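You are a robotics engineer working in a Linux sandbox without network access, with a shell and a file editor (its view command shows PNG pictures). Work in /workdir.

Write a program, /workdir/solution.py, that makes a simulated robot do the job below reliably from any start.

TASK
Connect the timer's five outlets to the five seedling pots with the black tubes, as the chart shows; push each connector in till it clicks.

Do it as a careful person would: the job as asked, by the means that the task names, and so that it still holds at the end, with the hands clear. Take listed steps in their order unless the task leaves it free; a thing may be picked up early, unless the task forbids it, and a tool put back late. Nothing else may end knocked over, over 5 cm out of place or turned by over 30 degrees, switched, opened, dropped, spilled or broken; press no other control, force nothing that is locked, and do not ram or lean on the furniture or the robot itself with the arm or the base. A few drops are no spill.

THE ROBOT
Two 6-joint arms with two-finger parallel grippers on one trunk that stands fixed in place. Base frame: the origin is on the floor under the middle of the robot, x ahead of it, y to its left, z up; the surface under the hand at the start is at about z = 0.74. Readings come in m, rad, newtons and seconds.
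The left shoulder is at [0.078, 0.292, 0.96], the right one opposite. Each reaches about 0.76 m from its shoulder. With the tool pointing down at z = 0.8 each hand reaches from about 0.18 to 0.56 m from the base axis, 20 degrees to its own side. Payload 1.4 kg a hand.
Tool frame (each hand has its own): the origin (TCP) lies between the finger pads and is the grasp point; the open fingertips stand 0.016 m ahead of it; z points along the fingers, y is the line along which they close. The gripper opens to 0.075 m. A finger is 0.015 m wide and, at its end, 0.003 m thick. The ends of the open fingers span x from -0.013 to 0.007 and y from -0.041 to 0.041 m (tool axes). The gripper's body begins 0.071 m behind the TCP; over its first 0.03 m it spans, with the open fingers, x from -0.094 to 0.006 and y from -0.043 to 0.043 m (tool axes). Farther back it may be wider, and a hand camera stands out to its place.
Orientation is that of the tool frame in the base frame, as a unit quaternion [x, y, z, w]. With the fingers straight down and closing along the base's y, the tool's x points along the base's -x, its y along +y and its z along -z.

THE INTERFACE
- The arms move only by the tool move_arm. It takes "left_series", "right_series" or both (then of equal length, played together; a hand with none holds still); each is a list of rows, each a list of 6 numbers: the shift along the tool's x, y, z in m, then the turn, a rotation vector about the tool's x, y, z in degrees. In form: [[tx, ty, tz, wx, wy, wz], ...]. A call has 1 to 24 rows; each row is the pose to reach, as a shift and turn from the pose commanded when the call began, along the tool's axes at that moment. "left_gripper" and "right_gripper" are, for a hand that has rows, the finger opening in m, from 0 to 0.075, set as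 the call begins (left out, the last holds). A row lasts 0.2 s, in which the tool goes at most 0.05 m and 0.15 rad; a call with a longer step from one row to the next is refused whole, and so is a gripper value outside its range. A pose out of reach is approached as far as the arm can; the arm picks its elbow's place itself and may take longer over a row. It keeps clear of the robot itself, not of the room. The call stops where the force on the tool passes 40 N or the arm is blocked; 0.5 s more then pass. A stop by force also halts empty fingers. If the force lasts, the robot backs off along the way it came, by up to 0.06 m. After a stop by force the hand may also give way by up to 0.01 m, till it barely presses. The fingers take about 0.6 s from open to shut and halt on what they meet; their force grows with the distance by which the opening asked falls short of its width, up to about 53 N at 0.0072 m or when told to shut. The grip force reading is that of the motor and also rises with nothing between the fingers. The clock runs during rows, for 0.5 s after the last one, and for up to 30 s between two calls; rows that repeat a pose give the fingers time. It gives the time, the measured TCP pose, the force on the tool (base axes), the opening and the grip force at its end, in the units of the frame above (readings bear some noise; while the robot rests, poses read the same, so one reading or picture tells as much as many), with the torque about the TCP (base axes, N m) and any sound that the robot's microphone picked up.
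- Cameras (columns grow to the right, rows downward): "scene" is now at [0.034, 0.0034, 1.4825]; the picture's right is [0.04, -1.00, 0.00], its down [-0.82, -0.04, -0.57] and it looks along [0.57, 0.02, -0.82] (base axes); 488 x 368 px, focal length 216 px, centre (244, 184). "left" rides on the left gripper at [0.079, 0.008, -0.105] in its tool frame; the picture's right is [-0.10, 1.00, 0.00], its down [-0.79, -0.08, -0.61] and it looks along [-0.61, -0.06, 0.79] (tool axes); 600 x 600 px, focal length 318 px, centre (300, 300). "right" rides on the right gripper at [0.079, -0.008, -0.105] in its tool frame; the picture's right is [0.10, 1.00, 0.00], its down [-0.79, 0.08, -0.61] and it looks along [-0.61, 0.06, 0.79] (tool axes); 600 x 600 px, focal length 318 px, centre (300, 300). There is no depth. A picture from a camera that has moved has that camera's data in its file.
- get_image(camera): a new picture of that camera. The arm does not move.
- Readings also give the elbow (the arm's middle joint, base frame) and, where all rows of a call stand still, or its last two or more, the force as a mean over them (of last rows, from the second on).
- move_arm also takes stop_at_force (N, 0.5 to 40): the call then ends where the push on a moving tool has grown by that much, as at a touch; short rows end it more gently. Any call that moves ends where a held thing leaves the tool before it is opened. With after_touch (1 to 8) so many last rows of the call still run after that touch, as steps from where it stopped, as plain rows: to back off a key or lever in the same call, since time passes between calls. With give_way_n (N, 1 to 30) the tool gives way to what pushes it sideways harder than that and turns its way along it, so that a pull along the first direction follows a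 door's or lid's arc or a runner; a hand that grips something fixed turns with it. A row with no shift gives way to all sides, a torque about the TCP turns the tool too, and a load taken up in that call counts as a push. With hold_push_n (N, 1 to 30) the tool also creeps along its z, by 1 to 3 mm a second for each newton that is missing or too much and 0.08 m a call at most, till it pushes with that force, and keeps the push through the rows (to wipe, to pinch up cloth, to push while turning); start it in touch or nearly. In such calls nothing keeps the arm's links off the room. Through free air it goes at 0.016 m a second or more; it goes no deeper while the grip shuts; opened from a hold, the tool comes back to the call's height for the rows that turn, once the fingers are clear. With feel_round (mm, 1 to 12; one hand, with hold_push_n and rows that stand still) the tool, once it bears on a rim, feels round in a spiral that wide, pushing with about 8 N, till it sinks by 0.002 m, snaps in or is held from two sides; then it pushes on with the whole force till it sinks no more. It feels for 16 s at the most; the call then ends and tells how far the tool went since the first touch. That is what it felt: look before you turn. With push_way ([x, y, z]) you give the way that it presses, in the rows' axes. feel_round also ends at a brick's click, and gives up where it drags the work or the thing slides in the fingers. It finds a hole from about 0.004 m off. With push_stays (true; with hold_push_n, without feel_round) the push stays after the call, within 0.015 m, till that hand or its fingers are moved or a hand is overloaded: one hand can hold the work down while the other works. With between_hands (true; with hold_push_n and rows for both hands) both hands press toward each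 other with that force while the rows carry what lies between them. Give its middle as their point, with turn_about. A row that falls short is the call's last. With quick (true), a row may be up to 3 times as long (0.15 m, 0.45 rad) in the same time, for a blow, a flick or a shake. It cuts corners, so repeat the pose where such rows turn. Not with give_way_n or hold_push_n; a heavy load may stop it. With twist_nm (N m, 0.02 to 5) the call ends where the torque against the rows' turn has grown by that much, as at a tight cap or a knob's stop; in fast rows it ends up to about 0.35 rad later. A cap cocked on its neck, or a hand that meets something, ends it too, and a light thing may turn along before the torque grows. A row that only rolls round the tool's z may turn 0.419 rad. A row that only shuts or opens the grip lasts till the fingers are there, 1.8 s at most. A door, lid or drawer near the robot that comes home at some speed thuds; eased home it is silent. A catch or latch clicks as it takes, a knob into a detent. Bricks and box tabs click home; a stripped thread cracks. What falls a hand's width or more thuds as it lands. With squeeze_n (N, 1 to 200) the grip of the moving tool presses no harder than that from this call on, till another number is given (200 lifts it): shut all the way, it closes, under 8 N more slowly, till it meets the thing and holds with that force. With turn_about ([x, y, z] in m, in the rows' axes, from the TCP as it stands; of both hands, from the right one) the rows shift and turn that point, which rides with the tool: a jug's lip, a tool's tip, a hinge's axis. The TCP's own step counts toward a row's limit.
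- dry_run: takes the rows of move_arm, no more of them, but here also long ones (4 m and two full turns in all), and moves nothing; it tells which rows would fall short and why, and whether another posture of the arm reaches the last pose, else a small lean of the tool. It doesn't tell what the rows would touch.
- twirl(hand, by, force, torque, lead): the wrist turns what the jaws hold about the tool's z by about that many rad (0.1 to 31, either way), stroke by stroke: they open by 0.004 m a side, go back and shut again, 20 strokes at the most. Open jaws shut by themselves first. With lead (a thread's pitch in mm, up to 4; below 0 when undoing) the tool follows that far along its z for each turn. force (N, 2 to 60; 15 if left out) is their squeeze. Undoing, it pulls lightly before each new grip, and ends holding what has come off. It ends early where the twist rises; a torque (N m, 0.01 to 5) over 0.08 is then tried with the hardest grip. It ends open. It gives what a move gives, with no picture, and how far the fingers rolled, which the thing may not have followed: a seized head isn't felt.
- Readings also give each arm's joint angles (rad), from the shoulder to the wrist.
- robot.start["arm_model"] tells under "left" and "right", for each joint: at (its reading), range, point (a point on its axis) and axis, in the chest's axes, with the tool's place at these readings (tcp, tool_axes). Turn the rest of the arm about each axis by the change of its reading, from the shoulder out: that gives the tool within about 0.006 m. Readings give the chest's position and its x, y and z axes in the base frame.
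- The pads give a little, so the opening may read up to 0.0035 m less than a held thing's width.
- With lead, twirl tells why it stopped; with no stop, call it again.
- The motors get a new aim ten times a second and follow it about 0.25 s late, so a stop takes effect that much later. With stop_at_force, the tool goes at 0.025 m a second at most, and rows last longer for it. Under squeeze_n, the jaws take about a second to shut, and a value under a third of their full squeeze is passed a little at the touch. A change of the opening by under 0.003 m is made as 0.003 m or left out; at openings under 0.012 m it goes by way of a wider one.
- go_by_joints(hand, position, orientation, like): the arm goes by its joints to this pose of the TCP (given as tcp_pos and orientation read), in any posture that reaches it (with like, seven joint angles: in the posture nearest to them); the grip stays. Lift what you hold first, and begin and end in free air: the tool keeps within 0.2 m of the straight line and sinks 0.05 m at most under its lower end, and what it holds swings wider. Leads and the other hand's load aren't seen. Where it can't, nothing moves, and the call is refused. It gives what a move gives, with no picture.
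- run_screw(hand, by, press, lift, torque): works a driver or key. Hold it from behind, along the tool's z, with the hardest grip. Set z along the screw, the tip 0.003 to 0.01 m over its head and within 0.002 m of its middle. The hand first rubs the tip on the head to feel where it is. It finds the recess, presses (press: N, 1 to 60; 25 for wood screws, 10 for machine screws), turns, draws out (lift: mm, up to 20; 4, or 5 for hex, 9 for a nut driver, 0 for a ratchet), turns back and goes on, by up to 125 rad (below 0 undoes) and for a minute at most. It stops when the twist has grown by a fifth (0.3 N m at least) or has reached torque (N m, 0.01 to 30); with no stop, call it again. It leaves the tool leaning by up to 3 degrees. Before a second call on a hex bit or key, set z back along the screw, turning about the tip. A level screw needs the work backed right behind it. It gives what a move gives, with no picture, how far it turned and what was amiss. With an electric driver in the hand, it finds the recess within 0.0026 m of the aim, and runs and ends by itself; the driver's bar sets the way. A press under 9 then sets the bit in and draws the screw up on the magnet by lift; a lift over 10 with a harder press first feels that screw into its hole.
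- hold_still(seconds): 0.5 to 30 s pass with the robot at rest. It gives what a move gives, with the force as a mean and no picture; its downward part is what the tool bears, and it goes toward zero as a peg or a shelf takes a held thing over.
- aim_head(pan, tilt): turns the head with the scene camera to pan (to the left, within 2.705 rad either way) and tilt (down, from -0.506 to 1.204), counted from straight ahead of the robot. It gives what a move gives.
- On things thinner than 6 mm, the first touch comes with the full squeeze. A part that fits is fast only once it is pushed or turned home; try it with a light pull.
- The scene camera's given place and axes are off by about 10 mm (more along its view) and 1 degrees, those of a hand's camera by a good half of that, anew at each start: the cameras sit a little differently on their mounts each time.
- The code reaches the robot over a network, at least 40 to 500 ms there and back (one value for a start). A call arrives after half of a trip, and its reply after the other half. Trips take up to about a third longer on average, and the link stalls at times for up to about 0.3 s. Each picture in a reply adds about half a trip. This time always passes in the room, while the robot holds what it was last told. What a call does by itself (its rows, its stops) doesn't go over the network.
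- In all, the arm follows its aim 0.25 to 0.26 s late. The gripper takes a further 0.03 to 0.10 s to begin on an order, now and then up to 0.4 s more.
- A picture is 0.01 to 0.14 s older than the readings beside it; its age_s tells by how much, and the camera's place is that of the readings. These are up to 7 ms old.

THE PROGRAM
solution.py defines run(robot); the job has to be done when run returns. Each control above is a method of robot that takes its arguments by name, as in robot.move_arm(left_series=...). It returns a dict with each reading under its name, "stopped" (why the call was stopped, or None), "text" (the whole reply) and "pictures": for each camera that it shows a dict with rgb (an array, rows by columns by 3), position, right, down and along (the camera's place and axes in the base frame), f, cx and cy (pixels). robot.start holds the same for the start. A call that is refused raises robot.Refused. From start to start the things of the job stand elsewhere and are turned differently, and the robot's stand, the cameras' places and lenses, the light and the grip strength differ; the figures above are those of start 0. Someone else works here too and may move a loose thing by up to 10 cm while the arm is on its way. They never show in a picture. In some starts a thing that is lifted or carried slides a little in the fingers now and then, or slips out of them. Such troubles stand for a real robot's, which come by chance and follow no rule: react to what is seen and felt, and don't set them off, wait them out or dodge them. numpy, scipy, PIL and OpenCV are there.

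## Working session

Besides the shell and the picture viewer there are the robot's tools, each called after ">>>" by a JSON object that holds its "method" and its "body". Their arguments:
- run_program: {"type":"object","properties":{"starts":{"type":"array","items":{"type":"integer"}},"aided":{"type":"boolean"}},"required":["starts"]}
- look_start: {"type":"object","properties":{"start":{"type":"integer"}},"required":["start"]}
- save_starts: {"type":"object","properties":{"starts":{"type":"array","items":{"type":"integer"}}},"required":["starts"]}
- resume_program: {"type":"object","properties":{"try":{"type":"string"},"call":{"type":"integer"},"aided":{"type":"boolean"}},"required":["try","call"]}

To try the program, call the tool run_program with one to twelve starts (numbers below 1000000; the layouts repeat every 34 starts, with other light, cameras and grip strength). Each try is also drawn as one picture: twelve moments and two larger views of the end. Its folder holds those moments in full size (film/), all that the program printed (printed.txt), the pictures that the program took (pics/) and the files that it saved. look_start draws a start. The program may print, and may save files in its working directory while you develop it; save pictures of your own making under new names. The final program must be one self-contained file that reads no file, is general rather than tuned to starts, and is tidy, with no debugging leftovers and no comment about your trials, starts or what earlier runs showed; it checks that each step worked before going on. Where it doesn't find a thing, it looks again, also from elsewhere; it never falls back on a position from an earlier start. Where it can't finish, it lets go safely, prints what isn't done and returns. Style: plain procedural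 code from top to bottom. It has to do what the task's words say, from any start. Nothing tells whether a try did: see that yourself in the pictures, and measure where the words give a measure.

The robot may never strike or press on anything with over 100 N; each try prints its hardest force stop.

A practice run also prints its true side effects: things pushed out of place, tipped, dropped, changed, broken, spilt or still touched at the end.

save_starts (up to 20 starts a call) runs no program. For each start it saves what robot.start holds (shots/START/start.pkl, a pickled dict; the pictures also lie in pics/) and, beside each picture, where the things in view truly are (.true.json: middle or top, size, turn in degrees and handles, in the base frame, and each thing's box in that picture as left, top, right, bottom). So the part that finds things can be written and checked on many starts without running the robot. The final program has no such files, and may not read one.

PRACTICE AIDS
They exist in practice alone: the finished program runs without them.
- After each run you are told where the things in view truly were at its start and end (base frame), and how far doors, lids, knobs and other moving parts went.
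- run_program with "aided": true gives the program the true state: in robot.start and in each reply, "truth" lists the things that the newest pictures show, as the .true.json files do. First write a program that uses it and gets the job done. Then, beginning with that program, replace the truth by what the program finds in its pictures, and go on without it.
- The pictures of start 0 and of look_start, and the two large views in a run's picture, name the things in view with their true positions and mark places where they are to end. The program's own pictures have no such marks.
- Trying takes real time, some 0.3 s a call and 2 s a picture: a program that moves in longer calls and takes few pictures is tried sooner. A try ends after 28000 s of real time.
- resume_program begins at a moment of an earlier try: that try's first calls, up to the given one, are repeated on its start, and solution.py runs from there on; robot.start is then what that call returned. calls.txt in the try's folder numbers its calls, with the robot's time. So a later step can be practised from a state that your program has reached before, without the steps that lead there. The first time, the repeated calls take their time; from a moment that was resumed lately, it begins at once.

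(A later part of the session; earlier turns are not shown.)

>>> {"method": "run_program", "body": {"starts": [427,438,461,472,443,445,452,462,469,473,459,444], "aided": false}}

```text
start 427: the program ran to its end; ended at 1010 s after 544 calls; force stops 0; side effects: none; picture: runs/049_start427/film.png
truly, at the start (base frame, m): drip tube middle [0.261, 0.013, 0.746]; tube connector middle [0.337, 0.25, 0.746], turned -28.0 degrees; tube connector middle [0.241, -0.238, 0.746], turned 179.0 degrees; drip tube middle [0.238, 0.084, 0.724]; tube connector middle [0.314, 0.305, 0.746], turned -5.0 degrees; tube connector middle [0.146, -0.043, 0.589], turned 138.0 degrees; drip tube middle [0.307, -0.123, 0.743]; tube connector middle [0.329, 0.131, 0.746], turned -3.0 degrees; tube connector middle [0.282, -0.375, 0.746], turned 175.0 degrees; drip tube middle [0.387, -0.141, 0.745]; tube connector middle [0.359, 0.111, 0.746], turned 4.0 degrees; tube connector middle [0.427, -0.392, 0.746], turned -171.0 degrees; drip tube middle [0.4, -0.056, 0.746]; tube connector middle [0.385, 0.197, 0.746], turned 14.0 degrees; tube connector middle [0.398, -0.309, 0.746], turned -177.0 degrees; brown sampler box lid flap middle [0.395, 0.513, 0.741], turned to 0.0 degrees (shut 90.0, open 0.0)
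truly, at the end (base frame, m): drip tube middle [0.33, -0.083, 0.769]; tube connector middle [0.442, -0.175, 0.808], turned 90.0 degrees; tube connector middle [0.442, 0.062, 0.775], turned 87.0 degrees; drip tube middle [0.361, 0.104, 0.761]; tube connector middle [0.442, -0.046, 0.776], turned -90.0 degrees; tube connector middle [0.442, 0.155, 0.808], turned -90.0 degrees; drip tube middle [0.323, -0.146, 0.768]; tube connector middle [0.442, -0.26, 0.808], turned -90.0 degrees; tube connector middle [0.442, -0.01, 0.776], turned -91.0 degrees; drip tube middle [0.324, -0.22, 0.772]; tube connector middle [0.442, -0.345, 0.808], turned -90.0 degrees; tube connector middle [0.442, -0.082, 0.776], turned -90.0 degrees; drip tube middle [0.345, 0.125, 0.77]; tube connector middle [0.442, 0.026, 0.776], turned -90.0 degrees; tube connector middle [0.442, 0.24, 0.808], turned -90.0 degrees; brown sampler box lid flap middle [0.395, 0.513, 0.741], turned to -0.0 degrees (shut 90.0, open 0.0)
truly, parts that move: brown sampler box lid flap turns from 90 (shut) to 0 (open) degrees: 0 at the start, 0 to 0 on the way, -0 at the end; brown sampler box right lid wing turns from 90 (shut) to 0 (open) degrees: 0 at the start, 0 to 0 on the way, 0 at the end
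All five outlets are connected as the chart shows.
plugged 10 time 1006.0

start 438: the program ran to its end; ended at 1084 s after 506 calls; force stops 0; side effects: none; picture: runs/049_start438/film.png
truly, at the start (base frame, m): drip tube middle [0.307, 0.057, 0.743]; tube connector middle [0.278, 0.309, 0.746], turned 7.0 degrees; tube connector middle [0.341, -0.195, 0.746], turned -174.0 degrees; drip tube middle [0.335, 0.145, 0.744]; tube connector middle [0.366, 0.396, 0.746], turned -5.0 degrees; tube connector middle [0.259, -0.093, 0.746], turned 147.0 degrees; drip tube middle [0.472, 0.189, 0.744]; tube connector middle [0.48, 0.442, 0.746], turned -4.0 degrees; tube connector middle [0.489, -0.063, 0.746], turned -168.0 degrees; drip tube middle [0.409, 0.192, 0.743]; tube connector middle [0.428, 0.445, 0.746], turned -4.0 degrees; tube connector middle [0.389, -0.062, 0.746], turned 176.0 degrees; drip tube middle [0.45, 0.035, 0.745]; tube connector middle [0.439, 0.287, 0.746], turned 8.0 degrees; tube connector middle [0.426, -0.217, 0.746], turned 174.0 degrees
truly, at the end (base frame, m): drip tube middle [0.369, 0.224, 0.766]; tube connector middle [0.492, 0.104, 0.775], turned -90.0 degrees; tube connector middle [0.492, 0.305, 0.808], turned -90.0 degrees; drip tube middle [0.375, 0.004, 0.765]; tube connector middle [0.492, 0.14, 0.775], turned -90.0 degrees; tube connector middle [0.492, -0.11, 0.808], turned -90.0 degrees; drip tube middle [0.368, 0.29, 0.771]; tube connector middle [0.492, 0.176, 0.776], turned -90.0 degrees; tube connector middle [0.492, 0.39, 0.808], turned -90.0 degrees; drip tube middle [0.382, 0.061, 0.763]; tube connector middle [0.492, 0.212, 0.776], turned -90.0 degrees; tube connector middle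 [0.492, -0.025, 0.808], turned -91.0 degrees; drip tube middle [0.375, -0.071, 0.772]; tube connector middle [0.492, -0.195, 0.808], turned -90.0 degrees; tube connector middle [0.492, 0.068, 0.775], turned -88.0 degrees; brown sampler box lid flap middle [0.445, 0.663, 0.741], turned to -0.0 degrees (shut 90.0, open 0.0)
truly, parts that move: brown sampler box lid flap turns from 90 (shut) to 0 (open) degrees: 0 at the start, 0 to 0 on the way, -0 at the end; brown sampler box right lid wing turns from 90 (shut) to 0 (open) degrees: 0 at the start, 0 to 0 on the way, 0 at the end; brown sampler box lid turns from 90 (shut) to 0 (open) degrees: 0 at the start, 0 to 0 on the way, 0 at the end
All five outlets are connected as the chart shows.
plugged 10 time 1077.8

start 461: the program ran to its end; ended at 938 s after 494 calls; force stops 0; side effects: none; picture: runs/049_start461/film.png
truly, at the start (base frame, m): drip tube middle [0.261, 0.013, 0.746]; tube connector middle [0.337, 0.25, 0.746], turned -28.0 degrees; tube connector middle [0.241, -0.238, 0.746], turned 179.0 degrees; drip tube middle [0.238, 0.084, 0.724]; tube connector middle [0.314, 0.305, 0.746], turned -5.0 degrees; tube connector middle [0.146, -0.043, 0.589], turned 138.0 degrees; drip tube middle [0.307, -0.123, 0.743]; tube connector middle [0.329, 0.131, 0.746], turned -3.0 degrees; tube connector middle [0.282, -0.375, 0.746], turned 175.0 degrees; drip tube middle [0.387, -0.141, 0.745]; tube connector middle [0.359, 0.111, 0.746], turned 4.0 degrees; tube connector middle [0.427, -0.392, 0.746], turned -171.0 degrees; drip tube middle [0.4, -0.056, 0.746]; tube connector middle [0.385, 0.197, 0.746], turned 14.0 degrees; tube connector middle [0.398, -0.309, 0.746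], turned -177.0 degrees; brown sampler box lid flap middle [0.395, 0.513, 0.741], turned to 0.0 degrees (shut 90.0, open 0.0)
truly, at the end (base frame, m): drip tube middle [0.331, -0.085, 0.768]; tube connector middle [0.442, -0.175, 0.808], turned 91.0 degrees; tube connector middle [0.442, 0.062, 0.775], turned 86.0 degrees; drip tube middle [0.352, 0.092, 0.764]; tube connector middle [0.442, -0.046, 0.776], turned -90.0 degrees; tube connector middle [0.442, 0.155, 0.809], turned -90.0 degrees; drip tube middle [0.323, -0.147, 0.767]; tube connector middle [0.442, -0.26, 0.808], turned -90.0 degrees; tube connector middle [0.442, -0.01, 0.776], turned -90.0 degrees; drip tube middle [0.324, -0.219, 0.77]; tube connector middle [0.442, -0.345, 0.807], turned -90.0 degrees; tube connector middle [0.442, -0.082, 0.776], turned -90.0 degrees; drip tube middle [0.32, 0.139, 0.767]; tube connector middle [0.442, 0.026, 0.776], turned -91.0 degrees; tube connector middle [0.442, 0.24, 0.808], turned -90.0 degrees; brown sampler box lid flap middle [0.395, 0.513, 0.741], turned to -0.0 degrees (shut 90.0, open 0.0)
truly, parts that move: brown sampler box lid flap turns from 90 (shut) to 0 (open) degrees: 0 at the start, 0 to 0 on the way, -0 at the end; brown sampler box right lid wing turns from 90 (shut) to 0 (open) degrees: 0 at the start, 0 to 0 on the way, 0 at the end; brown sampler box back wall turns from 90 (shut) to 0 (open) degrees: -0 at the start, -0 to -0 on the way, -0 at the end
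All five outlets are connected as the chart shows.
plugged 10 time 932.9

start 472: the program ran to its end; ended at 832 s after 501 calls; force stops 0; side effects: none; picture: runs/049_start472/film.png
truly, at the start (base frame, m): drip tube middle [0.307, 0.057, 0.743]; tube connector middle [0.278, 0.309, 0.746], turned 7.0 degrees; tube connector middle [0.341, -0.195, 0.746], turned -174.0 degrees; drip tube middle [0.335, 0.145, 0.744]; tube connector middle [0.366, 0.396, 0.746], turned -5.0 degrees; tube connector middle [0.259, -0.093, 0.746], turned 147.0 degrees; drip tube middle [0.472, 0.189, 0.744]; tube connector middle [0.48, 0.442, 0.746], turned -4.0 degrees; tube connector middle [0.489, -0.063, 0.746], turned -168.0 degrees; drip tube middle [0.409, 0.192, 0.743]; tube connector middle [0.428, 0.445, 0.746], turned -4.0 degrees; tube connector middle [0.389, -0.062, 0.746], turned 176.0 degrees; drip tube middle [0.45, 0.035, 0.745]; tube connector middle [0.439, 0.287, 0.746], turned 8.0 degrees; tube connector middle [0.426, -0.217, 0.746], turned 174.0 degrees
truly, at the end (base frame, m): drip tube middle [0.369, 0.223, 0.767]; tube connector middle [0.492, 0.104, 0.776], turned -89.0 degrees; tube connector middle [0.492, 0.305, 0.808], turned -90.0 degrees; drip tube middle [0.375, 0.004, 0.765]; tube connector middle [0.492, 0.14, 0.776], turned -90.0 degrees; tube connector middle [0.492, -0.11, 0.808], turned -90.0 degrees; drip tube middle [0.368, 0.29, 0.771]; tube connector middle [0.492, 0.176, 0.776], turned -90.0 degrees; tube connector middle [0.492, 0.39, 0.808], turned -90.0 degrees; drip tube middle [0.381, 0.062, 0.763]; tube connector middle [0.492, 0.212, 0.776], turned -90.0 degrees; tube connector middle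 [0.492, -0.025, 0.808], turned -90.0 degrees; drip tube middle [0.375, -0.073, 0.773]; tube connector middle [0.492, -0.195, 0.808], turned -90.0 degrees; tube connector middle [0.492, 0.068, 0.776], turned -88.0 degrees; brown sampler box lid flap middle [0.445, 0.663, 0.741], turned to -0.0 degrees (shut 90.0, open 0.0)
truly, parts that move: brown sampler box lid flap turns from 90 (shut) to 0 (open) degrees: 0 at the start, 0 to 0 on the way, -0 at the end; brown sampler box lid turns from 90 (shut) to 0 (open) degrees: 0 at the start, 0 to 0 on the way, -0 at the end
All five outlets are connected as the chart shows.
plugged 10 time 828.4

start 443: the program ran to its end; ended at 877 s after 520 calls; force stops 0; side effects: none; picture: runs/049_start443/film.png
truly, at the start (base frame, m): drip tube middle [0.31, -0.089, 0.747]; tube connector middle [0.316, 0.164, 0.746], turned -4.0 degrees; tube connector middle [0.339, -0.34, 0.746], turned -171.0 degrees; drip tube middle [0.329, 0.01, 0.744]; tube connector middle [0.276, 0.258, 0.746], turned 8.0 degrees; tube connector middle [0.395, -0.236, 0.746], turned -165.0 degrees; drip tube middle [0.34, -0.03, 0.744]; tube connector middle [0.35, 0.224, 0.746], turned -1.0 degrees; tube connector middle [0.313, -0.281, 0.747], turned 169.0 degrees; drip tube middle [0.474, -0.091, 0.743]; tube connector middle [0.47, 0.163, 0.746], turned 1.0 degrees; tube connector middle [0.479, -0.345, 0.746], turned -179.0 degrees; drip tube middle [0.439, -0.001, 0.743]; tube connector middle [0.467, 0.251, 0.746], turned -6.0 degrees; tube connector middle [0.412, -0.254, 0.746], turned 173.0 degrees
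truly, at the end (base frame, m): drip tube middle [0.374, -0.169, 0.772]; tube connector middle [0.492, -0.295, 0.808], turned -90.0 degrees; tube connector middle [0.492, -0.032, 0.776], turned -90.0 degrees; drip tube middle [0.372, 0.112, 0.765]; tube connector middle [0.492, 0.004, 0.776], turned -90.0 degrees; tube connector middle [0.492, 0.205, 0.808], turned -90.0 degrees; drip tube middle [0.369, 0.191, 0.768]; tube connector middle [0.492, 0.076, 0.776], turned -90.0 degrees; tube connector middle [0.492, 0.29, 0.808], turned -90.0 degrees; drip tube middle [0.384, -0.042, 0.764]; tube connector middle [0.492, 0.112, 0.776], turned -90.0 degrees; tube connector middle [0.492, -0.125, 0.808], turned -90.0 degrees; drip tube middle [0.375, -0.081, 0.765]; tube connector middle [0.492, 0.04, 0.775], turned -82.0 degrees; tube connector middle [0.492, -0.21, 0.808], turned -89.0 degrees; brown sampler box lid flap middle [0.445, 0.563, 0.741], turned to -0.0 degrees (shut 90.0, open 0.0)
truly, parts that move: brown sampler box right lid wing turns from 90 (shut) to 0 (open) degrees: 0 at the start, 0 to 0 on the way, 0 at the end; brown sampler box lid flap turns from 90 (shut) to 0 (open) degrees: 0 at the start, 0 to 0 on the way, -0 at the end; brown sampler box lid turns from 90 (shut) to 0 (open) degrees: 0 at the start, 0 to 0 on the way, 0 at the end; brown sampler box right back ear turns from 90 (shut) to 0 (open) degrees: 0 at the start, 0 to 0 on the way, 0 at the end; brown sampler box left lid wing turns from 90 (shut) to 0 (open) degrees: 0 at the start, 0 to 0 on the way, 0 at the end; brown sampler box back wall turns from 90 (shut) to 0 (open) degrees: -0 at the start, -0 to -0 on the way, -0 at the end; brown sampler box left back ear turns from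 90 (shut) to 0 (open) degrees: 0 at the start, 0 to 0 on the way, 0 at the end
A connector has slipped out of the left hand.
All five outlets are connected as the chart shows.
plugged 10 time 873.4

start 445: the program ran to its end; ended at 941 s after 539 calls; force stops 0; side effects: none; picture: runs/049_start445/film.png
truly, at the start (base frame, m): drip tube middle [0.271, 0.004, 0.743]; tube connector middle [0.274, 0.258, 0.746], turned -1.0 degrees; tube connector middle [0.269, -0.25, 0.746], turned 179.0 degrees; drip tube middle [0.414, 0.146, 0.743]; tube connector middle [0.437, 0.397, 0.746], turned -6.0 degrees; tube connector middle [0.361, -0.1, 0.746], turned 163.0 degrees; drip tube middle [0.338, 0.022, 0.743]; tube connector middle [0.312, 0.274, 0.746], turned 6.0 degrees; tube connector middle [0.365, -0.231, 0.746], turned -174.0 degrees; drip tube middle [0.405, 0.056, 0.744]; tube connector middle [0.416, 0.309, 0.746], turned -8.0 degrees; tube connector middle [0.402, -0.198, 0.746], turned 178.0 degrees; drip tube middle [0.436, -0.023, 0.743]; tube connector middle [0.436, 0.23, 0.746], turned 4.0 degrees; tube connector middle [0.436, -0.277, 0.746], turned -179.0 degrees; brown sampler box lid flap middle [0.445, 0.613, 0.741], turned to 0.0 degrees (shut 90.0, open 0.0)
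truly, at the end (base frame, m): drip tube middle [0.368, 0.245, 0.771]; tube connector middle [0.492, 0.126, 0.776], turned -90.0 degrees; tube connector middle [0.492, 0.34, 0.808], turned -90.0 degrees; drip tube middle [0.377, 0.019, 0.763]; tube connector middle [0.492, 0.162, 0.776], turned -90.0 degrees; tube connector middle [0.492, -0.075, 0.808], turned -90.0 degrees; drip tube middle [0.374, -0.122, 0.77]; tube connector middle [0.492, -0.245, 0.808], turned -90.0 degrees; tube connector middle [0.492, 0.018, 0.776], turned -90.0 degrees; drip tube middle [0.368, 0.16, 0.765]; tube connector middle [0.492, 0.054, 0.775], turned -89.0 degrees; tube connector middle [0.492, 0.255, 0.808], turned -90.0 degrees; drip tube middle [0.374, -0.049, 0.767]; tube connector middle [0.492, -0.16, 0.808], turned -90.0 degrees; tube connector middle [0.492, 0.089, 0.776], turned -88.0 degrees; brown sampler box lid flap middle [0.445, 0.613, 0.741], turned to -0.0 degrees (shut 90.0, open 0.0)
truly, parts that move: brown sampler box lid flap turns from 90 (shut) to 0 (open) degrees: 0 at the start, 0 to 0 on the way, -0 at the end; brown sampler box right lid wing turns from 90 (shut) to 0 (open) degrees: 0 at the start, 0 to 0 on the way, 0 at the end; brown sampler box lid turns from 90 (shut) to 0 (open) degrees: 0 at the start, 0 to 0 on the way, 0 at the end; brown sampler box right back ear turns from 90 (shut) to 0 (open) degrees: 0 at the start, 0 to 0 on the way, 0 at the end; brown sampler box left lid wing turns from 90 (shut) to 0 (open) degrees: 0 at the start, 0 to 0 on the way, 0 at the end; brown sampler box back wall turns from 90 (shut) to 0 (open) degrees: -0 at the start, -0 to -0 on the way, -0 at the end
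All five outlets are connected as the chart shows.
plugged 10 time 937.0

start 452: the program ran to its end; ended at 910 s after 534 calls; force stops 0; side effects: none; picture: runs/049_start452/film.png
truly, at the start (base frame, m): drip tube middle [0.222, -0.113, 0.743]; tube connector middle [0.218, 0.141, 0.746], turned 1.0 degrees; tube connector middle [0.225, -0.367, 0.746], turned -179.0 degrees; drip tube middle [0.376, 0.01, 0.743]; tube connector middle [0.341, 0.261, 0.746], turned 9.0 degrees; tube connector middle [0.402, -0.243, 0.746], turned -175.0 degrees; drip tube middle [0.283, -0.133, 0.743]; tube connector middle [0.26, 0.12, 0.746], turned 5.0 degrees; tube connector middle [0.306, -0.386, 0.746], turned -175.0 degrees; drip tube middle [0.356, -0.054, 0.743]; tube connector middle [0.341, 0.2, 0.746], turned 3.0 degrees; tube connector middle [0.371, -0.307, 0.746], turned -177.0 degrees; drip tube middle [0.41, -0.09, 0.743]; tube connector middle [0.392, 0.164, 0.746], turned 4.0 degrees; tube connector middle [0.428, -0.343, 0.746], turned -176.0 degrees; brown sampler box lid flap middle [0.395, 0.463, 0.741], turned to 0.0 degrees (shut 90.0, open 0.0)
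truly, at the end (base frame, m): drip tube middle [0.324, -0.122, 0.766]; tube connector middle [0.442, -0.225, 0.808], turned -90.0 degrees; tube connector middle [0.442, 0.012, 0.776], turned -91.0 degrees; drip tube middle [0.319, 0.019, 0.765]; tube connector middle [0.442, -0.096, 0.776], turned -91.0 degrees; tube connector middle [0.442, 0.105, 0.808], turned -91.0 degrees; drip tube middle [0.324, -0.272, 0.771]; tube connector middle [0.442, -0.395, 0.808], turned -90.0 degrees; tube connector middle [0.442, -0.132, 0.776], turned -90.0 degrees; drip tube middle [0.318, 0.091, 0.769]; tube connector middle [0.442, -0.024, 0.776], turned -92.0 degrees; tube connector middle [0.442, 0.19, 0.808], turned -91.0 degrees; drip tube middle [0.324, -0.197, 0.768]; tube connector middle [0.442, -0.31, 0.808], turned -90.0 degrees; tube connector middle [0.442, -0.06, 0.776], turned -90.0 degrees; brown sampler box right lid wing middle [0.299, 0.561, 0.741], turned to 0.0 degrees (shut 90.0, open 0.0)
truly, parts that move: brown sampler box lid flap turns from 90 (shut) to 0 (open) degrees: 0 at the start, 0 to 0 on the way, -0 at the end; brown sampler box right lid wing turns from 90 (shut) to 0 (open) degrees: 0 at the start, 0 to 0 on the way, 0 at the end; brown sampler box lid turns from 90 (shut) to 0 (open) degrees: 0 at the start, 0 to 0 on the way, 0 at the end; brown sampler box right back ear turns from 90 (shut) to 0 (open) degrees: 0 at the start, 0 to 0 on the way, 0 at the end; brown sampler box back wall turns from 90 (shut) to 0 (open) degrees: -0 at the start, -0 to -0 on the way, -0 at the end; brown sampler box left lid wing turns from 90 (shut) to 0 (open) degrees: 0 at the start, 0 to 0 on the way, 0 at the end; brown sampler box left back ear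 turns from 90 (shut) to 0 (open) degrees: 0 at the start, 0 to 0 on the way, 0 at the end; brown sampler box right side turns from 90 (shut) to 0 (open) degrees: 0 at the start, 0 to 0 on the way, 0 at the end
All five outlets are connected as the chart shows.
plugged 10 time 906.5

start 462: the program ran to its end; ended at 670 s after 342 calls; force stops 0; side effects: drip tube1 a on the floor; drip tube1 b on the floor; picture: runs/049_start462/film.png
truly, at the start (base frame, m): drip tube middle [0.285, -0.086, 0.744]; tube connector middle [0.242, 0.164, 0.746], turned 7.0 degrees; tube connector middle [0.334, -0.335, 0.746], turned -170.0 degrees; drip tube middle [0.289, 0.043, 0.743]; tube connector middle [0.298, 0.296, 0.746], turned 3.0 degrees; tube connector middle [0.257, -0.209, 0.746], turned 173.0 degrees; drip tube middle [0.298, -0.062, 0.743]; tube connector middle [0.336, 0.189, 0.746], turned -9.0 degrees; tube connector middle [0.26, -0.313, 0.746], turned 171.0 degrees; drip tube middle [0.416, 0.081, 0.743]; tube connector middle [0.411, 0.335, 0.746], turned 1.0 degrees; tube connector middle [0.421, -0.173, 0.746], turned -179.0 degrees; drip tube middle [0.375, 0.009, 0.743]; tube connector middle [0.379, 0.263, 0.746], turned -1.0 degrees; tube connector middle [0.372, -0.245, 0.746], turned 179.0 degrees
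truly, at the end (base frame, m): drip tube middle [0.376, -0.279, 0.004]; drip tube middle [0.376, 0.221, 0.762]; tube connector middle [0.44, 0.076, 0.775], turned -91.0 degrees; tube connector middle [0.442, 0.29, 0.808], turned -90.0 degrees; drip tube middle [0.321, -0.023, 0.766]; tube connector middle [0.442, -0.125, 0.808], turned -89.0 degrees; tube connector middle [0.439, 0.111, 0.776], turned -89.0 degrees; drip tube middle [0.322, -0.098, 0.771]; tube connector middle [0.44, 0.039, 0.776], turned -88.0 degrees; tube connector middle [0.442, -0.21, 0.808], turned -90.0 degrees; drip tube middle [0.379, 0.129, 0.766]; tube connector middle [0.44, 0.004, 0.776], turned -91.0 degrees; tube connector middle [0.442, 0.205, 0.808], turned -90.0 degrees; brown sampler box lid flap middle [0.395, 0.563, 0.741], turned to -0.0 degrees (shut 90.0, open 0.0); brown sampler box right lid wing middle [0.299, 0.661, 0.741], turned to 0.0 degrees (shut 90.0, open 0.0); brown sampler box lid middle [0.395, 0.664, 0.741], turned to -0.0 degrees (shut 90.0, open 0.0)
truly, parts that move: brown sampler box lid flap turns from 90 (shut) to 0 (open) degrees: 0 at the start, 0 to 0 on the way, -0 at the end; brown sampler box right lid wing turns from 90 (shut) to 0 (open) degrees: 0 at the start, 0 to 0 on the way, 0 at the end; brown sampler box lid turns from 90 (shut) to 0 (open) degrees: 0 at the start, 0 to 0 on the way, -0 at the end; brown sampler box left lid wing turns from 90 (shut) to 0 (open) degrees: 0 at the start, 0 to 0 on the way, 0 at the end; brown sampler box right back ear turns from 90 (shut) to 0 (open) degrees: 0 at the start, 0 to 0 on the way, 0 at the end; brown sampler box back wall turns from 90 (shut) to 0 (open) degrees: -0 at the start, -0 to -0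 on the way, 0 at the end; brown sampler box left back ear turns from 90 (shut) to 0 (open) degrees: 0 at the start, 0 to 0 on the way, 0 at the end
Not finished: no further connector could be found, grasped or pushed home. Outlets not connected: [5]
plugged 8 time 665.5

start 469: the program ran to its end; ended at 912 s after 514 calls; force stops 0; side effects: none; picture: runs/049_start469/film.png
truly, at the start (base frame, m): drip tube middle [0.361, 0.139, 0.743]; tube connector middle [0.386, 0.392, 0.746], turned -7.0 degrees; tube connector middle [0.341, -0.114, 0.746], turned 175.0 degrees; drip tube middle [0.429, -0.062, 0.744]; tube connector middle [0.369, 0.185, 0.746], turned 17.0 degrees; tube connector middle [0.474, -0.311, 0.746], turned -171.0 degrees; drip tube middle [0.43, 0.099, 0.743]; tube connector middle [0.42, 0.352, 0.746], turned 2.0 degrees; tube connector middle [0.42, -0.154, 0.746], turned 178.0 degrees; drip tube middle [0.51, 0.104, 0.744]; tube connector middle [0.534, 0.357, 0.746], turned -3.0 degrees; tube connector middle [0.493, -0.149, 0.746], turned 180.0 degrees; drip tube middle [0.507, -0.025, 0.743]; tube connector middle [0.496, 0.228, 0.746], turned 1.0 degrees; tube connector middle [0.515, -0.279, 0.746], turned -177.0 degrees
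truly, at the end (base frame, m): drip tube middle [0.425, 0.026, 0.763]; tube connector middle [0.542, -0.075, 0.808], turned -90.0 degrees; drip tube middle [0.424, -0.12, 0.771]; tube connector middle [0.542, -0.245, 0.808], turned -90.0 degrees; tube connector middle [0.542, 0.018, 0.776], turned -90.0 degrees; drip tube middle [0.418, 0.241, 0.77]; tube connector middle [0.542, 0.126, 0.776], turned -90.0 degrees; tube connector middle [0.542, 0.34, 0.808], turned -90.0 degrees; drip tube middle [0.424, -0.048, 0.766]; tube connector middle [0.542, 0.09, 0.776], turned -90.0 degrees; tube connector middle [0.542, -0.16, 0.808], turned -90.0 degrees; drip tube middle [0.42, 0.171, 0.767]; tube connector middle [0.542, 0.054, 0.776], turned -91.0 degrees; tube connector middle [0.542, 0.255, 0.808], turned -90.0 degrees; brown sampler box lid flap middle [0.495, 0.613, 0.741], turned to -0.0 degrees (shut 90.0, open 0.0); brown sampler box right lid wing middle [0.399, 0.711, 0.741], turned to 0.0 degrees (shut 90.0, open 0.0)
truly, parts that move: brown sampler box lid flap turns from 90 (shut) to 0 (open) degrees: 0 at the start, 0 to 0 on the way, -0 at the end; brown sampler box right lid wing turns from 90 (shut) to 0 (open) degrees: 0 at the start, 0 to 0 on the way, 0 at the end; brown sampler box lid turns from 90 (shut) to 0 (open) degrees: 0 at the start, 0 to 0 on the way, 0 at the end; brown sampler box left lid wing turns from 90 (shut) to 0 (open) degrees: 0 at the start, 0 to 0 on the way, 0 at the end
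All five outlets are connected as the chart shows.
plugged 10 time 907.8

start 473: the program ran to its end; ended at 1055 s after 565 calls; force stops 0; side effects: none; picture: runs/049_start473/film.png
truly, at the start (base frame, m): drip tube middle [0.25, -0.124, 0.743]; tube connector middle [0.261, 0.13, 0.746], turned -3.0 degrees; tube connector middle [0.238, -0.377, 0.746], turned 177.0 degrees; drip tube middle [0.28, -0.061, 0.743]; tube connector middle [0.27, 0.193, 0.746], turned 2.0 degrees; tube connector middle [0.29, -0.314, 0.746], turned -178.0 degrees; drip tube middle [0.372, 0.035, 0.746]; tube connector middle [0.407, 0.286, 0.746], turned -16.0 degrees; tube connector middle [0.325, -0.213, 0.746], turned 162.0 degrees; drip tube middle [0.363, -0.125, 0.745]; tube connector middle [0.39, 0.128, 0.746], turned -5.0 degrees; tube connector middle [0.329, -0.376, 0.746], turned 171.0 degrees; drip tube middle [0.431, -0.036, 0.743]; tube connector middle [0.434, 0.218, 0.746], turned -1.0 degrees; tube connector middle [0.429, -0.29, 0.746], turned 179.0 degrees
truly, at the end (base frame, m): drip tube middle [0.324, -0.145, 0.768]; tube connector middle [0.442, -0.26, 0.808], turned -90.0 degrees; tube connector middle [0.442, -0.011, 0.776], turned -88.0 degrees; drip tube middle [0.324, -0.221, 0.77]; tube connector middle [0.442, -0.345, 0.808], turned -90.0 degrees; tube connector middle [0.442, -0.082, 0.776], turned -90.0 degrees; drip tube middle [0.319, 0.064, 0.764]; tube connector middle [0.442, -0.046, 0.775], turned -93.0 degrees; tube connector middle [0.442, 0.155, 0.808], turned -91.0 degrees; drip tube middle [0.319, 0.142, 0.768]; tube connector middle [0.442, 0.026, 0.775], turned -91.0 degrees; tube connector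 middle [0.442, 0.24, 0.808], turned -90.0 degrees; drip tube middle [0.326, -0.079, 0.765]; tube connector middle [0.442, -0.175, 0.808], turned -90.0 degrees; tube connector middle [0.442, 0.062, 0.776], turned -91.0 degrees; brown sampler box right lid wing middle [0.299, 0.611, 0.742], turned to 0.0 degrees (shut 90.0, open 0.0)
truly, parts that move: brown sampler box right lid wing turns from 90 (shut) to 0 (open) degrees: 0 at the start, 0 to 0 on the way, 0 at the end; brown sampler box lid flap turns from 90 (shut) to 0 (open) degrees: 0 at the start, 0 to 0 on the way, -0 at the end; brown sampler box back wall turns from 90 (shut) to 0 (open) degrees: -0 at the start, -0 to -0 on the way, 0 at the end
All five outlets are connected as the chart shows.
plugged 10 time 1051.4

start 459: the program ran to its end; ended at 872 s after 504 calls; force stops 0; side effects: none; picture: runs/049_start459/film.png
truly, at the start (base frame, m): drip tube middle [0.326, 0.049, 0.743]; tube connector middle [0.354, 0.302, 0.746], turned -6.0 degrees; tube connector middle [0.299, -0.203, 0.746], turned 174.0 degrees; drip tube middle [0.378, -0.119, 0.743]; tube connector middle [0.367, 0.134, 0.746], turned -1.0 degrees; tube connector middle [0.408, -0.371, 0.746], turned -172.0 degrees; drip tube middle [0.492, -0.118, 0.743]; tube connector middle [0.486, 0.136, 0.746], turned 5.0 degrees; tube connector middle [0.478, -0.371, 0.746], turned 175.0 degrees; drip tube middle [0.428, 0.011, 0.744]; tube connector middle [0.436, 0.26, 0.747], turned 167.0 degrees; tube connector middle [0.496, -0.229, 0.746], turned 25.0 degrees; drip tube middle [0.47, -0.06, 0.743]; tube connector middle [0.479, 0.194, 0.746], turned -3.0 degrees; tube connector middle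 [0.463, -0.314, 0.746], turned -180.0 degrees
truly, at the end (base frame, m): drip tube middle [0.374, -0.069, 0.766]; tube connector middle [0.492, -0.175, 0.808], turned -90.0 degrees; tube connector middle [0.492, 0.062, 0.776], turned -91.0 degrees; drip tube middle [0.374, -0.22, 0.771]; tube connector middle [0.492, -0.082, 0.776], turned -90.0 degrees; drip tube middle [0.373, -0.146, 0.768]; tube connector middle [0.492, -0.26, 0.808], turned -90.0 degrees; tube connector middle [0.492, -0.01, 0.776], turned -90.0 degrees; drip tube middle [0.374, 0.083, 0.766]; tube connector middle [0.492, -0.046, 0.775], turned 90.0 degrees; tube connector middle [0.492, 0.155, 0.808], turned 90.0 degrees; drip tube middle [0.369, 0.14, 0.768]; tube connector middle [0.492, 0.026, 0.775], turned -90.0 degrees; tube connector middle [0.492, 0.24, 0.808], turned -90.0 degrees; brown sampler box right lid wing middle [0.349, 0.611, 0.741], turned to 0.0 degrees (shut 90.0, open 0.0); brown sampler box lid flap middle [0.445, 0.513, 0.741], turned to -0.0 degrees (shut 90.0, open 0.0)
truly, parts that move: brown sampler box right lid wing turns from 90 (shut) to 0 (open) degrees: 0 at the start, 0 to 0 on the way, 0 at the end; brown sampler box lid flap turns from 90 (shut) to 0 (open) degrees: 0 at the start, 0 to 0 on the way, -0 at the end; brown sampler box lid turns from 90 (shut) to 0 (open) degrees: 0 at the start, 0 to 0 on the way, 0 at the end; brown sampler box right back ear turns from 90 (shut) to 0 (open) degrees: 0 at the start, 0 to 0 on the way, 0 at the end; brown sampler box back wall turns from 90 (shut) to 0 (open) degrees: -0 at the start, -0 to -0 on the way, -0 at the end
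All five outlets are connected as the chart shows.
plugged 10 time 868.3

start 444: the program ran to its end; ended at 1041 s after 632 calls; force stops 0; side effects: none; picture: runs/049_start444/film.png
truly, at the start (base frame, m): drip tube middle [0.231, -0.133, 0.743]; tube connector middle [0.24, 0.121, 0.746], turned -2.0 degrees; tube connector middle [0.221, -0.386, 0.746], turned 178.0 degrees; drip tube middle [0.287, 0.022, 0.744]; tube connector middle [0.301, 0.274, 0.746], turned 6.0 degrees; tube connector middle [0.275, -0.229, 0.746], turned -174.0 degrees; drip tube middle [0.29, -0.051, 0.743]; tube connector middle [0.28, 0.203, 0.746], turned 0.0 degrees; tube connector middle [0.303, -0.304, 0.746], turned -177.0 degrees; drip tube middle [0.351, -0.069, 0.743]; tube connector middle [0.343, 0.185, 0.746], turned 2.0 degrees; tube connector middle [0.359, -0.323, 0.746], turned -178.0 degrees; drip tube middle [0.43, -0.029, 0.743]; tube connector middle [0.432, 0.225, 0.746], turned -1.0 degrees; tube connector middle [0.428, -0.283, 0.746], turned 179.0 degrees; brown sampler box lid flap middle [0.395, 0.463, 0.741], turned to 0.0 degrees (shut 90.0, open 0.0)
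truly, at the end (base frame, m): drip tube middle [0.325, -0.125, 0.765]; tube connector middle [0.442, -0.225, 0.808], turned -90.0 degrees; tube connector middle [0.442, 0.012, 0.775], turned -91.0 degrees; drip tube middle [0.319, 0.024, 0.766]; tube connector middle [0.442, -0.096, 0.775], turned -90.0 degrees; tube connector middle [0.442, 0.105, 0.808], turned -91.0 degrees; drip tube middle [0.325, -0.271, 0.771]; tube connector middle [0.442, -0.132, 0.776], turned -90.0 degrees; tube connector middle [0.442, -0.395, 0.808], turned -90.0 degrees; drip tube middle [0.324, -0.197, 0.766]; tube connector middle [0.442, -0.31, 0.808], turned -90.0 degrees; tube connector middle [0.442, -0.06, 0.776], turned -90.0 degrees; drip tube middle [0.318, 0.089, 0.771]; tube connector middle [0.442, -0.024, 0.775], turned -91.0 degrees; tube connector middle [0.442, 0.19, 0.808], turned -91.0 degrees; brown sampler box right lid wing middle [0.299, 0.561, 0.742], turned to 0.0 degrees (shut 90.0, open 0.0)
truly, parts that move: brown sampler box lid flap turns from 90 (shut) to 0 (open) degrees: 0 at the start, 0 to 0 on the way, -0 at the end; brown sampler box right lid wing turns from 90 (shut) to 0 (open) degrees: 0 at the start, 0 to 0 on the way, 0 at the end; brown sampler box back wall turns from 90 (shut) to 0 (open) degrees: -0 at the start, -0 to -0 on the way, 0 at the end
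All five outlets are connected as the chart shows.
plugged 10 time 1037.3
```

```bash
cd /workdir; grep -E "SURVEY|PICK|LAND|PIN|pinned|HOIST|LOST|lay down|grip |hover|urgent \['" runs/049_start462/log.txt | cut -c1-300 | head -70; echo; for d in runs/049_*; do echo $d $(grep -E "PIN|pinned|LOST|HOIST" $d/log.txt | tr -s ' \n' ' ' | sed 's/True/T/g'); done | cut -c1-330; python3 dev/vw.py 049_start462 s30 s75 s105 s135 s165 s200 s230 s270; cp tmp/a.png tmp/b.png
```

```text
SURVEY 10 t 46.3 plugged set() ['(-197 -248 -0 y-97 c0.36)', '(-194 -352 -0 y-97 c0.04)', '(-157 255 -0 y94 c0.10)', '(-213 123 -0 y99 c0.04)', '(-120 149 -0 y82 c0.09)', '(-82 -284 -0 y-89 c0.11)', '(-121 -375 -0 y-77 c0.05)', '(-76 222 -0 y90 c0.12)', '(-33 -211 -0 y-88 c0.09)', '(-43 295 -0 y92 c
PICK (-43 295 -0 y92 c0.12) left -15 36.0 0 call 28
   hover ('(-47 296 -0 y91 c0.02)', array([-3.8,  1.2,  0. ]), np.float64(0.92)) call 30
   grip 0.0108 at [ 1.2 -0.2 -0.1]
LAND left 3 (-125 344 -0 y75 c0.00) 383.8 True
   lay down at (-114 -236 -0 y-88 c0.00)
SURVEY 10 t 102.4 plugged set() ['(-197 -248 -0 y-96 c0.39)', '(-157 255 -0 y94 c0.11)', '(-194 -352 -0 y-97 c0.03)', '(-213 123 -0 y99 c0.03)', '(-128 261 -0 y83 c0.14)', '(-113 -243 -0 y-96 c0.15)', '(-120 149 -0 y82 c0.41)', '(-82 -284 -0 y-89 c0.10)', '(-76 222 -0 y90 c0.13)', '(-121 -375 -0 y-7
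PICK (-76 222 -0 y90 c0.13) left 0 36.0 0 call 53
   hover ('(-74 221 -0 y90 c0.02)', array([ 1.9, -1.9,  0. ]), np.float64(0.9)) call 55
   grip 0.0126 at [-1.  -1.4 -0.1]
LAND left 3 (-125 344 -0 y75 c0.00) 383.8 True
SURVEY 9 t 166.4 plugged {3} ['(-197 -248 -0 y-97 c0.34)', '(-156 255 -0 y94 c0.64)', '(-194 -353 -0 y-97 c0.03)', '(-128 261 -0 y84 c0.78)', '(-213 123 -0 y99 c0.03)', '(-113 -243 -0 y-95 c0.13)', '(-119 149 -0 y82 c0.21)', '(-121 -375 -0 y-78 c0.07)', '(-113 343 -0 y74 c0.13)']
PICK (-113 343 -0 y74 c0.13) left 0 36.0 0 call 83
   hover ('(-115 346 -0 y75 c0.04)', array([-1.7,  2.7,  0. ]), np.float64(0.91)) call 85
   grip 0.0123 at [ 0.6 -1.3  0.5]
SURVEY 8 t 218.8 plugged {3, 6} ['(-198 -248 -0 y-96 c0.22)', '(-157 255 -0 y93 c0.10)', '(-194 -352 -0 y-97 c0.05)', '(-213 124 -0 y99 c0.03)', '(-128 261 -0 y84 c0.16)', '(-112 -242 -0 y-88 c0.13)', '(-120 148 -0 y76 c0.18)', '(-121 -375 -0 y-78 c0.07)']
PICK (-157 255 -0 y93 c0.10) left 0 36.0 0 call 111
   hover ('(-155 252 -0 y93 c0.02)', array([ 1.8, -3.1,  0. ]), np.float64(0.91)) call 113
   grip 0.0123 at [ 0.2 -3.  -1.6]
LAND left 1 (-125 416 -0 y75 c0.00) 456.2 True
   PIN (-121 -375 -0 y-78 c0.07) True
PICK (-121 -375 -0 y-78 c0.07) right 0 36.0 0 call 121
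   hover ('(-123 -381 -0 y-79 c0.01)', array([-1.9, -6.1,  0. ]), np.float64(0.88)) call 123
   grip 0.0123 at [1.4 1.5 0.9]
   pinned 0.0123 True
SURVEY 7 t 307.2 plugged {1, 3, 6} ['(-194 -353 -0 y-97 c0.06)', '(-129 264 -0 y86 c0.13)', '(-148 129 -0 y85 c0.91)', '(-112 -241 -0 y-85 c0.10)', '(-121 148 -0 y78 c0.38)', '(-119 -375 -0 y-77 c0.09)', '(-100 418 -0 y62 c0.10)']
PICK (-100 418 -0 y62 c0.10) left 0 36.0 0 call 152
   hover ('(-101 422 -0 y64 c0.04)', array([-1.5,  3.7,  0. ]), np.float64(0.91)) call 154
   grip 0.0123 at [-0.7  0.6 -0.3]
SURVEY 6 t 359.1 plugged {1, 3, 5, 6} ['(-194 -352 -0 y-97 c0.05)', '(-129 264 -0 y85 c0.13)', '(-151 129 -0 y88 c0.91)', '(-112 -241 -0 y-85 c0.13)', '(-128 149 -0 y85 c0.95)', '(-120 -375 -0 y-77 c0.07)']
PICK (-194 -352 -0 y-97 c0.05) right 15 36.0 0 call 180
   hover ('(-199 -359 -0 y-97 c0.01)', array([-4.7, -6.5,  0. ]), np.float64(0.9)) call 182
   grip 0.0123 at [ 0.9 -2.4  0.7]
LAND right 0 (-155 -308 -0 y-75 c0.00) -347.6 True
   PIN (-129 264 -0 y85 c0.13) True
PICK (-129 264 -0 y85 c0.13) left 0 36.0 0 call 190
   hover ('(-126 261 -0 y84 c0.02)', array([ 2.7, -2.5,  0. ]), np.float64(0.9)) call 192
   grip 0.0123 at [ 0.4 -1.7 -1.2]
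   pinned 0.0123 True
SURVEY 5 t 444.9 plugged {0, 1, 3, 5, 6} ['(-144 -303 -0 y-63 c0.07)', '(-127 263 -0 y85 c0.17)', '(-111 -241 -0 y-78 c0.19)', '(-156 64 -0 y97 c0.36)', '(-92 -439 -0 y-87 c0.96)']
PICK (-144 -303 -0 y-63 c0.07) right 0 36.0 0 call 221
   hover ('(-143 -302 -0 y-64 c0.01)', array([0.6, 1.3, 0. ]), np.float64(0.88)) call 223
   grip 0.0123 at [ 0.5  1.5 -0.5]
SURVEY 4 t 496.8 plugged {0, 1, 3, 5, 6, 7} ['(-128 264 -0 y85 c0.15)', '(-111 -241 -0 y-78 c0.21)', '(-156 63 -0 y98 c0.46)', '(-92 -439 -0 y-87 c0.96)']
PICK (-111 -241 -0 y-78 c0.21) right 15 36.0 0 call 249
   hover ('(-110 -241 -0 y-78 c0.02)', array([ 0.7, -0.1,  0. ]), np.float64(0.89)) call 251
   grip 0.0123 at [ 0.5 -0.4 -0.9]
LAND right 2 (-155 -380 -0 y-75 c0.00) -380.0 True
SURVEY 1 t 558.8 plugged {0, 1, 2, 3, 5, 6, 7} ['(-160 -311 -0 y-46 c0.03)']
PICK (-160 -311 -0 y-46 c0.03) right 0 36.0 0 call 279
   hover ('(-159 -310 -0 y-47 c0.01)', array([0. , 0.3, 0. ]), np.float64(0.88)) call 281
   grip 0.0123 at [ 0.8  0.4 -1. ]
SURVEY 0 t 610.3 plugged {0, 1, 2, 3, 5, 6, 7, 8} []
SURVEY 1 t 617.8 plugged {0, 1, 2, 3, 5, 6, 7, 8} ['(115 -418 -0 y9 c0.45)']
   urgent ['(115 -418 -0 y9 c0.45)']
PICK (115 -418 -0 y9 c0.45) right 0 36.0 28 call 312
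   hover ('(114 -419 -0 y11 c0.15)', array([-0.4, -1.4,  0. ]), np.float64(0.94)) call 314
   grip 0.0108 at [ 1.2 -1.2  3.4]
   lay down at (-124 -359 -0 y112 c0.00)
SURVEY 0 t 650.3 plugged {0, 1, 2, 3, 5, 6, 7, 8} []
SURVEY 0 t 654.2 plugged {0, 1, 2, 3, 5, 6, 7, 8} []
SURVEY 0 t 658.5 plugged {0, 1, 2, 3, 5, 6, 7, 8} []
SURVEY 0 t 662.1 plugged {0, 1, 2, 3, 5, 6, 7, 8} []
SURVEY 0 t 665.5 plugged {0, 1, 2, 3, 5, 6, 7, 8} []

runs/049_start427 PIN (-212 -228 -0 y-91 c0.04) T HOIST pinned 0.0126 T PIN (-107 -398 -1 y-96 c0.07) T pinned 0.0126 T
runs/049_start438 PIN (-74 -337 -0 y-98 c0.05) T pinned 0.0124 T PIN (-164 -336 -1 y-84 c0.03) T pinned 0.0124 T PIN (-71 -337 -1 y-99 c0.06) T pinned 0.0124 T
runs/049_start443 PIN (-25 -385 -0 y-89 c0.03) T pinned 0.0118 T LOST left PIN (-171 -381 -0 y-78 c0.02) T pinned 0.0123 T PIN (-171 -381 -0 y-79 c0.02) T pinned 0.0125 T
runs/049_start444 PIN (-152 -243 -0 y-87 c0.14) T pinned 0.0125 T PIN (-94 -262 -0 y-88 c0.12) T pinned 0.0125 T
runs/049_start445 PIN (-102 -286 0 y-91 c0.21) T pinned 0.0125 T PIN (-69 -367 -0 y-85 c0.18) T pinned 0.0123 T
runs/049_start452 PIN (-83 -246 -0 y-86 c0.11) T pinned 0.0124 T PIN (-104 -304 -0 y-82 c0.15) T pinned 0.0124 T
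runs/049_start459 PIN (-22 -334 -0 y-89 c0.07) T pinned 0.0109 T
runs/049_start461 PIN (-212 -228 -0 y-91 c0.02) T HOIST pinned 0.0126 T
runs/049_start462 PIN (-121 -375 -0 y-78 c0.07) T pinned 0.0123 T PIN (-129 264 -0 y85 c0.13) T pinned 0.0123 T
runs/049_start469 PIN (-39 -369 -0 y-86 c0.11) T pinned 0.0108 T PIN (-81 -400 -0 y-78 c0.10) T pinned 0.0125 T
runs/049_start472 PIN (-74 -335 -0 y-98 c0.03) T pinned 0.0125 T PIN (-163 -336 -1 y-85 c0.04) T pinned 0.0125 T PIN (-72 -335 -1 y-98 c0.05) T pinned 0.0125 T
runs/049_start473 PIN (-124 -366 -0 y-99 c0.10) T pinned 0.0125 T PIN (-72 -246 -0 y-88 c0.07) T pinned 0.0125 T
```

View /workdir/tmp/b.png

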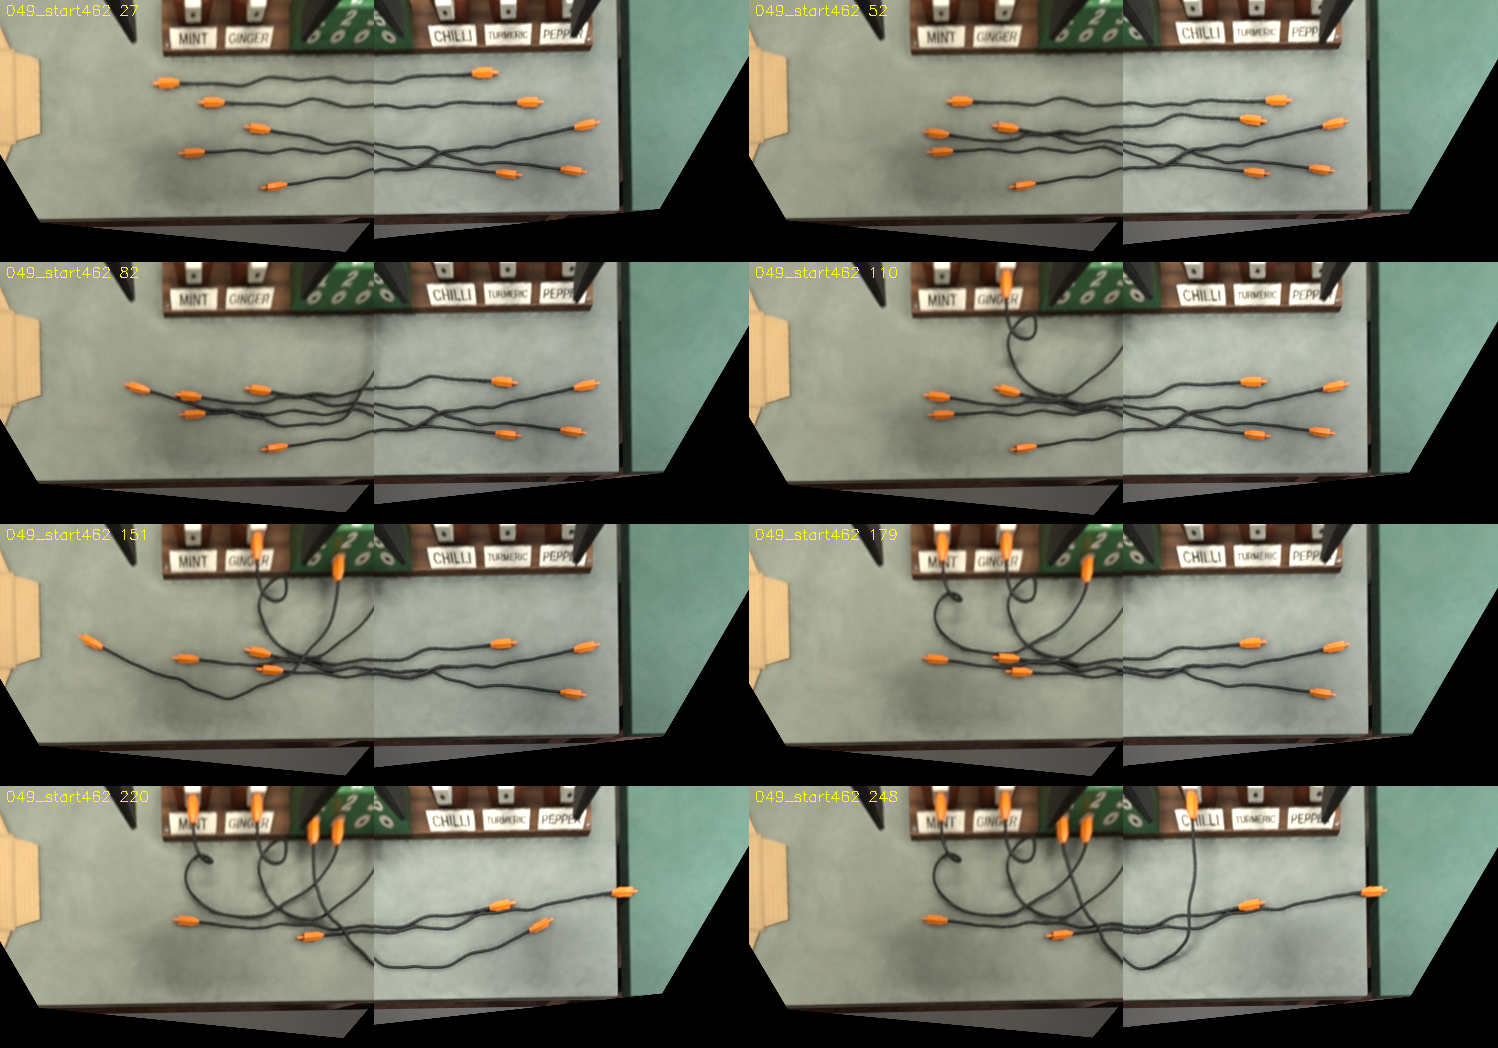

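```bash
cd /workdir && ls runs/049_start462/view*.pkl | tail -22 | sed 's/.*view//; s/.pkl//' | tr '\n' ' '; python3 dev/vw.py 049_start462 251 278 309 312 314 330; cp tmp/a.png tmp/b.png; sed -n '/SURVEY 1 t 617.8/,/SURVEY 0 t 650/p' runs/049_start462/log.txt | cut -c1-200; grep -n -A8 "^def overhead" solution.py; cat dev/p/90_main.py | head -30
```

```text
0266 0278 0279 0281 0289 0294 0306 0307 0309 0310 0312 0314 0328 0329 0331 0332 0334 0335 0337 0338 0340 0341 SURVEY 1 t 617.8 plugged {0, 1, 2, 3, 5, 6, 7, 8} ['(115 -418 -0 y9 c0.45)']
   urgent ['(115 -418 -0 y9 c0.45)']
PICK (115 -418 -0 y9 c0.45) right 0 36.0 28 call 312
   moved right call 313 t 622.7 err [ 0.5 -0.1  2.9] surprise [ -0.  -8.   8. -10.  -4.  -0.] [-1  1  1 -1 -1 -1]
   holes right call 314 [] of 1 dots
   hover ('(114 -419 -0 y11 c0.15)', array([-0.4, -1.4,  0. ]), np.float64(0.94)) call 314
   down [ 1.1 -0.1 17.9] [-4.8, 1.9, 1.0]
   down [ 3.4 -1.3 12. ] [-2.1, 0.8, 1.5]
   down [ 0.7 -0.9  4.1] [-1.2, -0.1, 2.3]
   down [ 0.6 -0.7  4.1] [0.5, -0.5, 3.3]
   grip 0.0108 at [ 1.2 -1.2  3.4]
   lay down at (-124 -359 -0 y112 c0.00)
   call 326 t 645.5 ['heard: thud, thud']
   moved left call 327 t 650.3 err [ 0.1 -0.3 -0.3] surprise [ 0. -3.  1. -3.  0.  3.] [ 1 -1 -1  1  1  1]
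   moved right call 327 t 650.3 err [1.7 0.7 1.4] surprise [-4.  3. -7. -2. -4. -6.] [ 1 -1  1  1  1  1]
   holes left call 328 [4] of 9 dots
   absorbed 1 points, rms px 0.04 local [ 0.3  0.3  0.1  0.3 -0.5  0.9]
   holes right call 329 [4] of 8 dots
   absorbed 1 points, rms px 0.04 local [ 0.2  0.1  0.2  0.4 -0.6 -0. ]
   seated {0: [np.float32(1.0), np.float32(1.0)], 1: [np.float32(1.0), np.float32(1.0)], 2: [np.float32(1.0), np.float32(1.0)], 3: [np.float32(1.0), np.float32(1.0)], 5: [np.float32(1.0), 0.0], 6: [np
SURVEY 0 t 650.3 plugged {0, 1, 2, 3, 5, 6, 7, 8} []
750:def overhead(job, side, look):
751-    """The way to one of the places from which a hand looks down on its half of the table."""
752-    x, y, z = ((-0.23, 0.24, 1.02), (-0.26, 0.38, 1.0), (-0.19, 0.15, 1.05), (-0.28, 0.26, 1.07))[look % 4]
753-    position = on_board(job, [x, y * OUTWARD[side], 0])
754-    return transit(job, side, np.array([max(position[0], 0.23), position[1], z]), tool_axes(0, 12), 0.92)
755-
756-
757-def new_job(robot):
758-    return SimpleNamespace(
# ---------------------------------------------------------------- the job

def lay_line(job, side, lines, connector=None):
    """Draw the held tube out, lay it afresh on top, and plug its held end into the outlet of one of these lines."""
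    line = next((line for line in lines if line.side == side), None)
    outlet, way = (line.outlet, line.way) if line else (2, OUTWARD[side])
    spot = choose_landing(job, side, outlet, way)
    note('LAND', side, outlet, describe(job, spot), mm(from_board(job, spot.foot)[1]), bool(line))  #D
    lifted = lift_out(job, side, connector) if connector else draw_out(job, side)
    if lifted and pay_out(job, side, spot.foot, outlet) and line and insert(job, side, outlet):
        line.expected, line.strangers, line.patience = spot, job.free, 5
    elif holding(job, side):
        lay_down(job, side, 'right' if way > 0 else 'left', spot.centre, 0.58, 0.68)


def start_line(job, lines):
    """Begin one of these lines with a loose tube. Returns whether there was a connector to try."""
    connector, grasp = choose_end(job, lines)
    if connector is not None and take(job, connector, grasp):
        hold = job.holds[grasp.side]
        if hold.tip is not None and grasp.side == nearer_hand(hold.lying):
            lay_line(job, grasp.side, lines, connector)
        else:
            lay_aside(job, grasp.side)
    return connector is not None


def finish_line(job, line):
    """Plug the loose end of a line's tube into its socket. Returns whether there was a connector to try."""
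    mate, taker = likeliest_mate(job, line), hand_for(job, line.socket, line.way)
```

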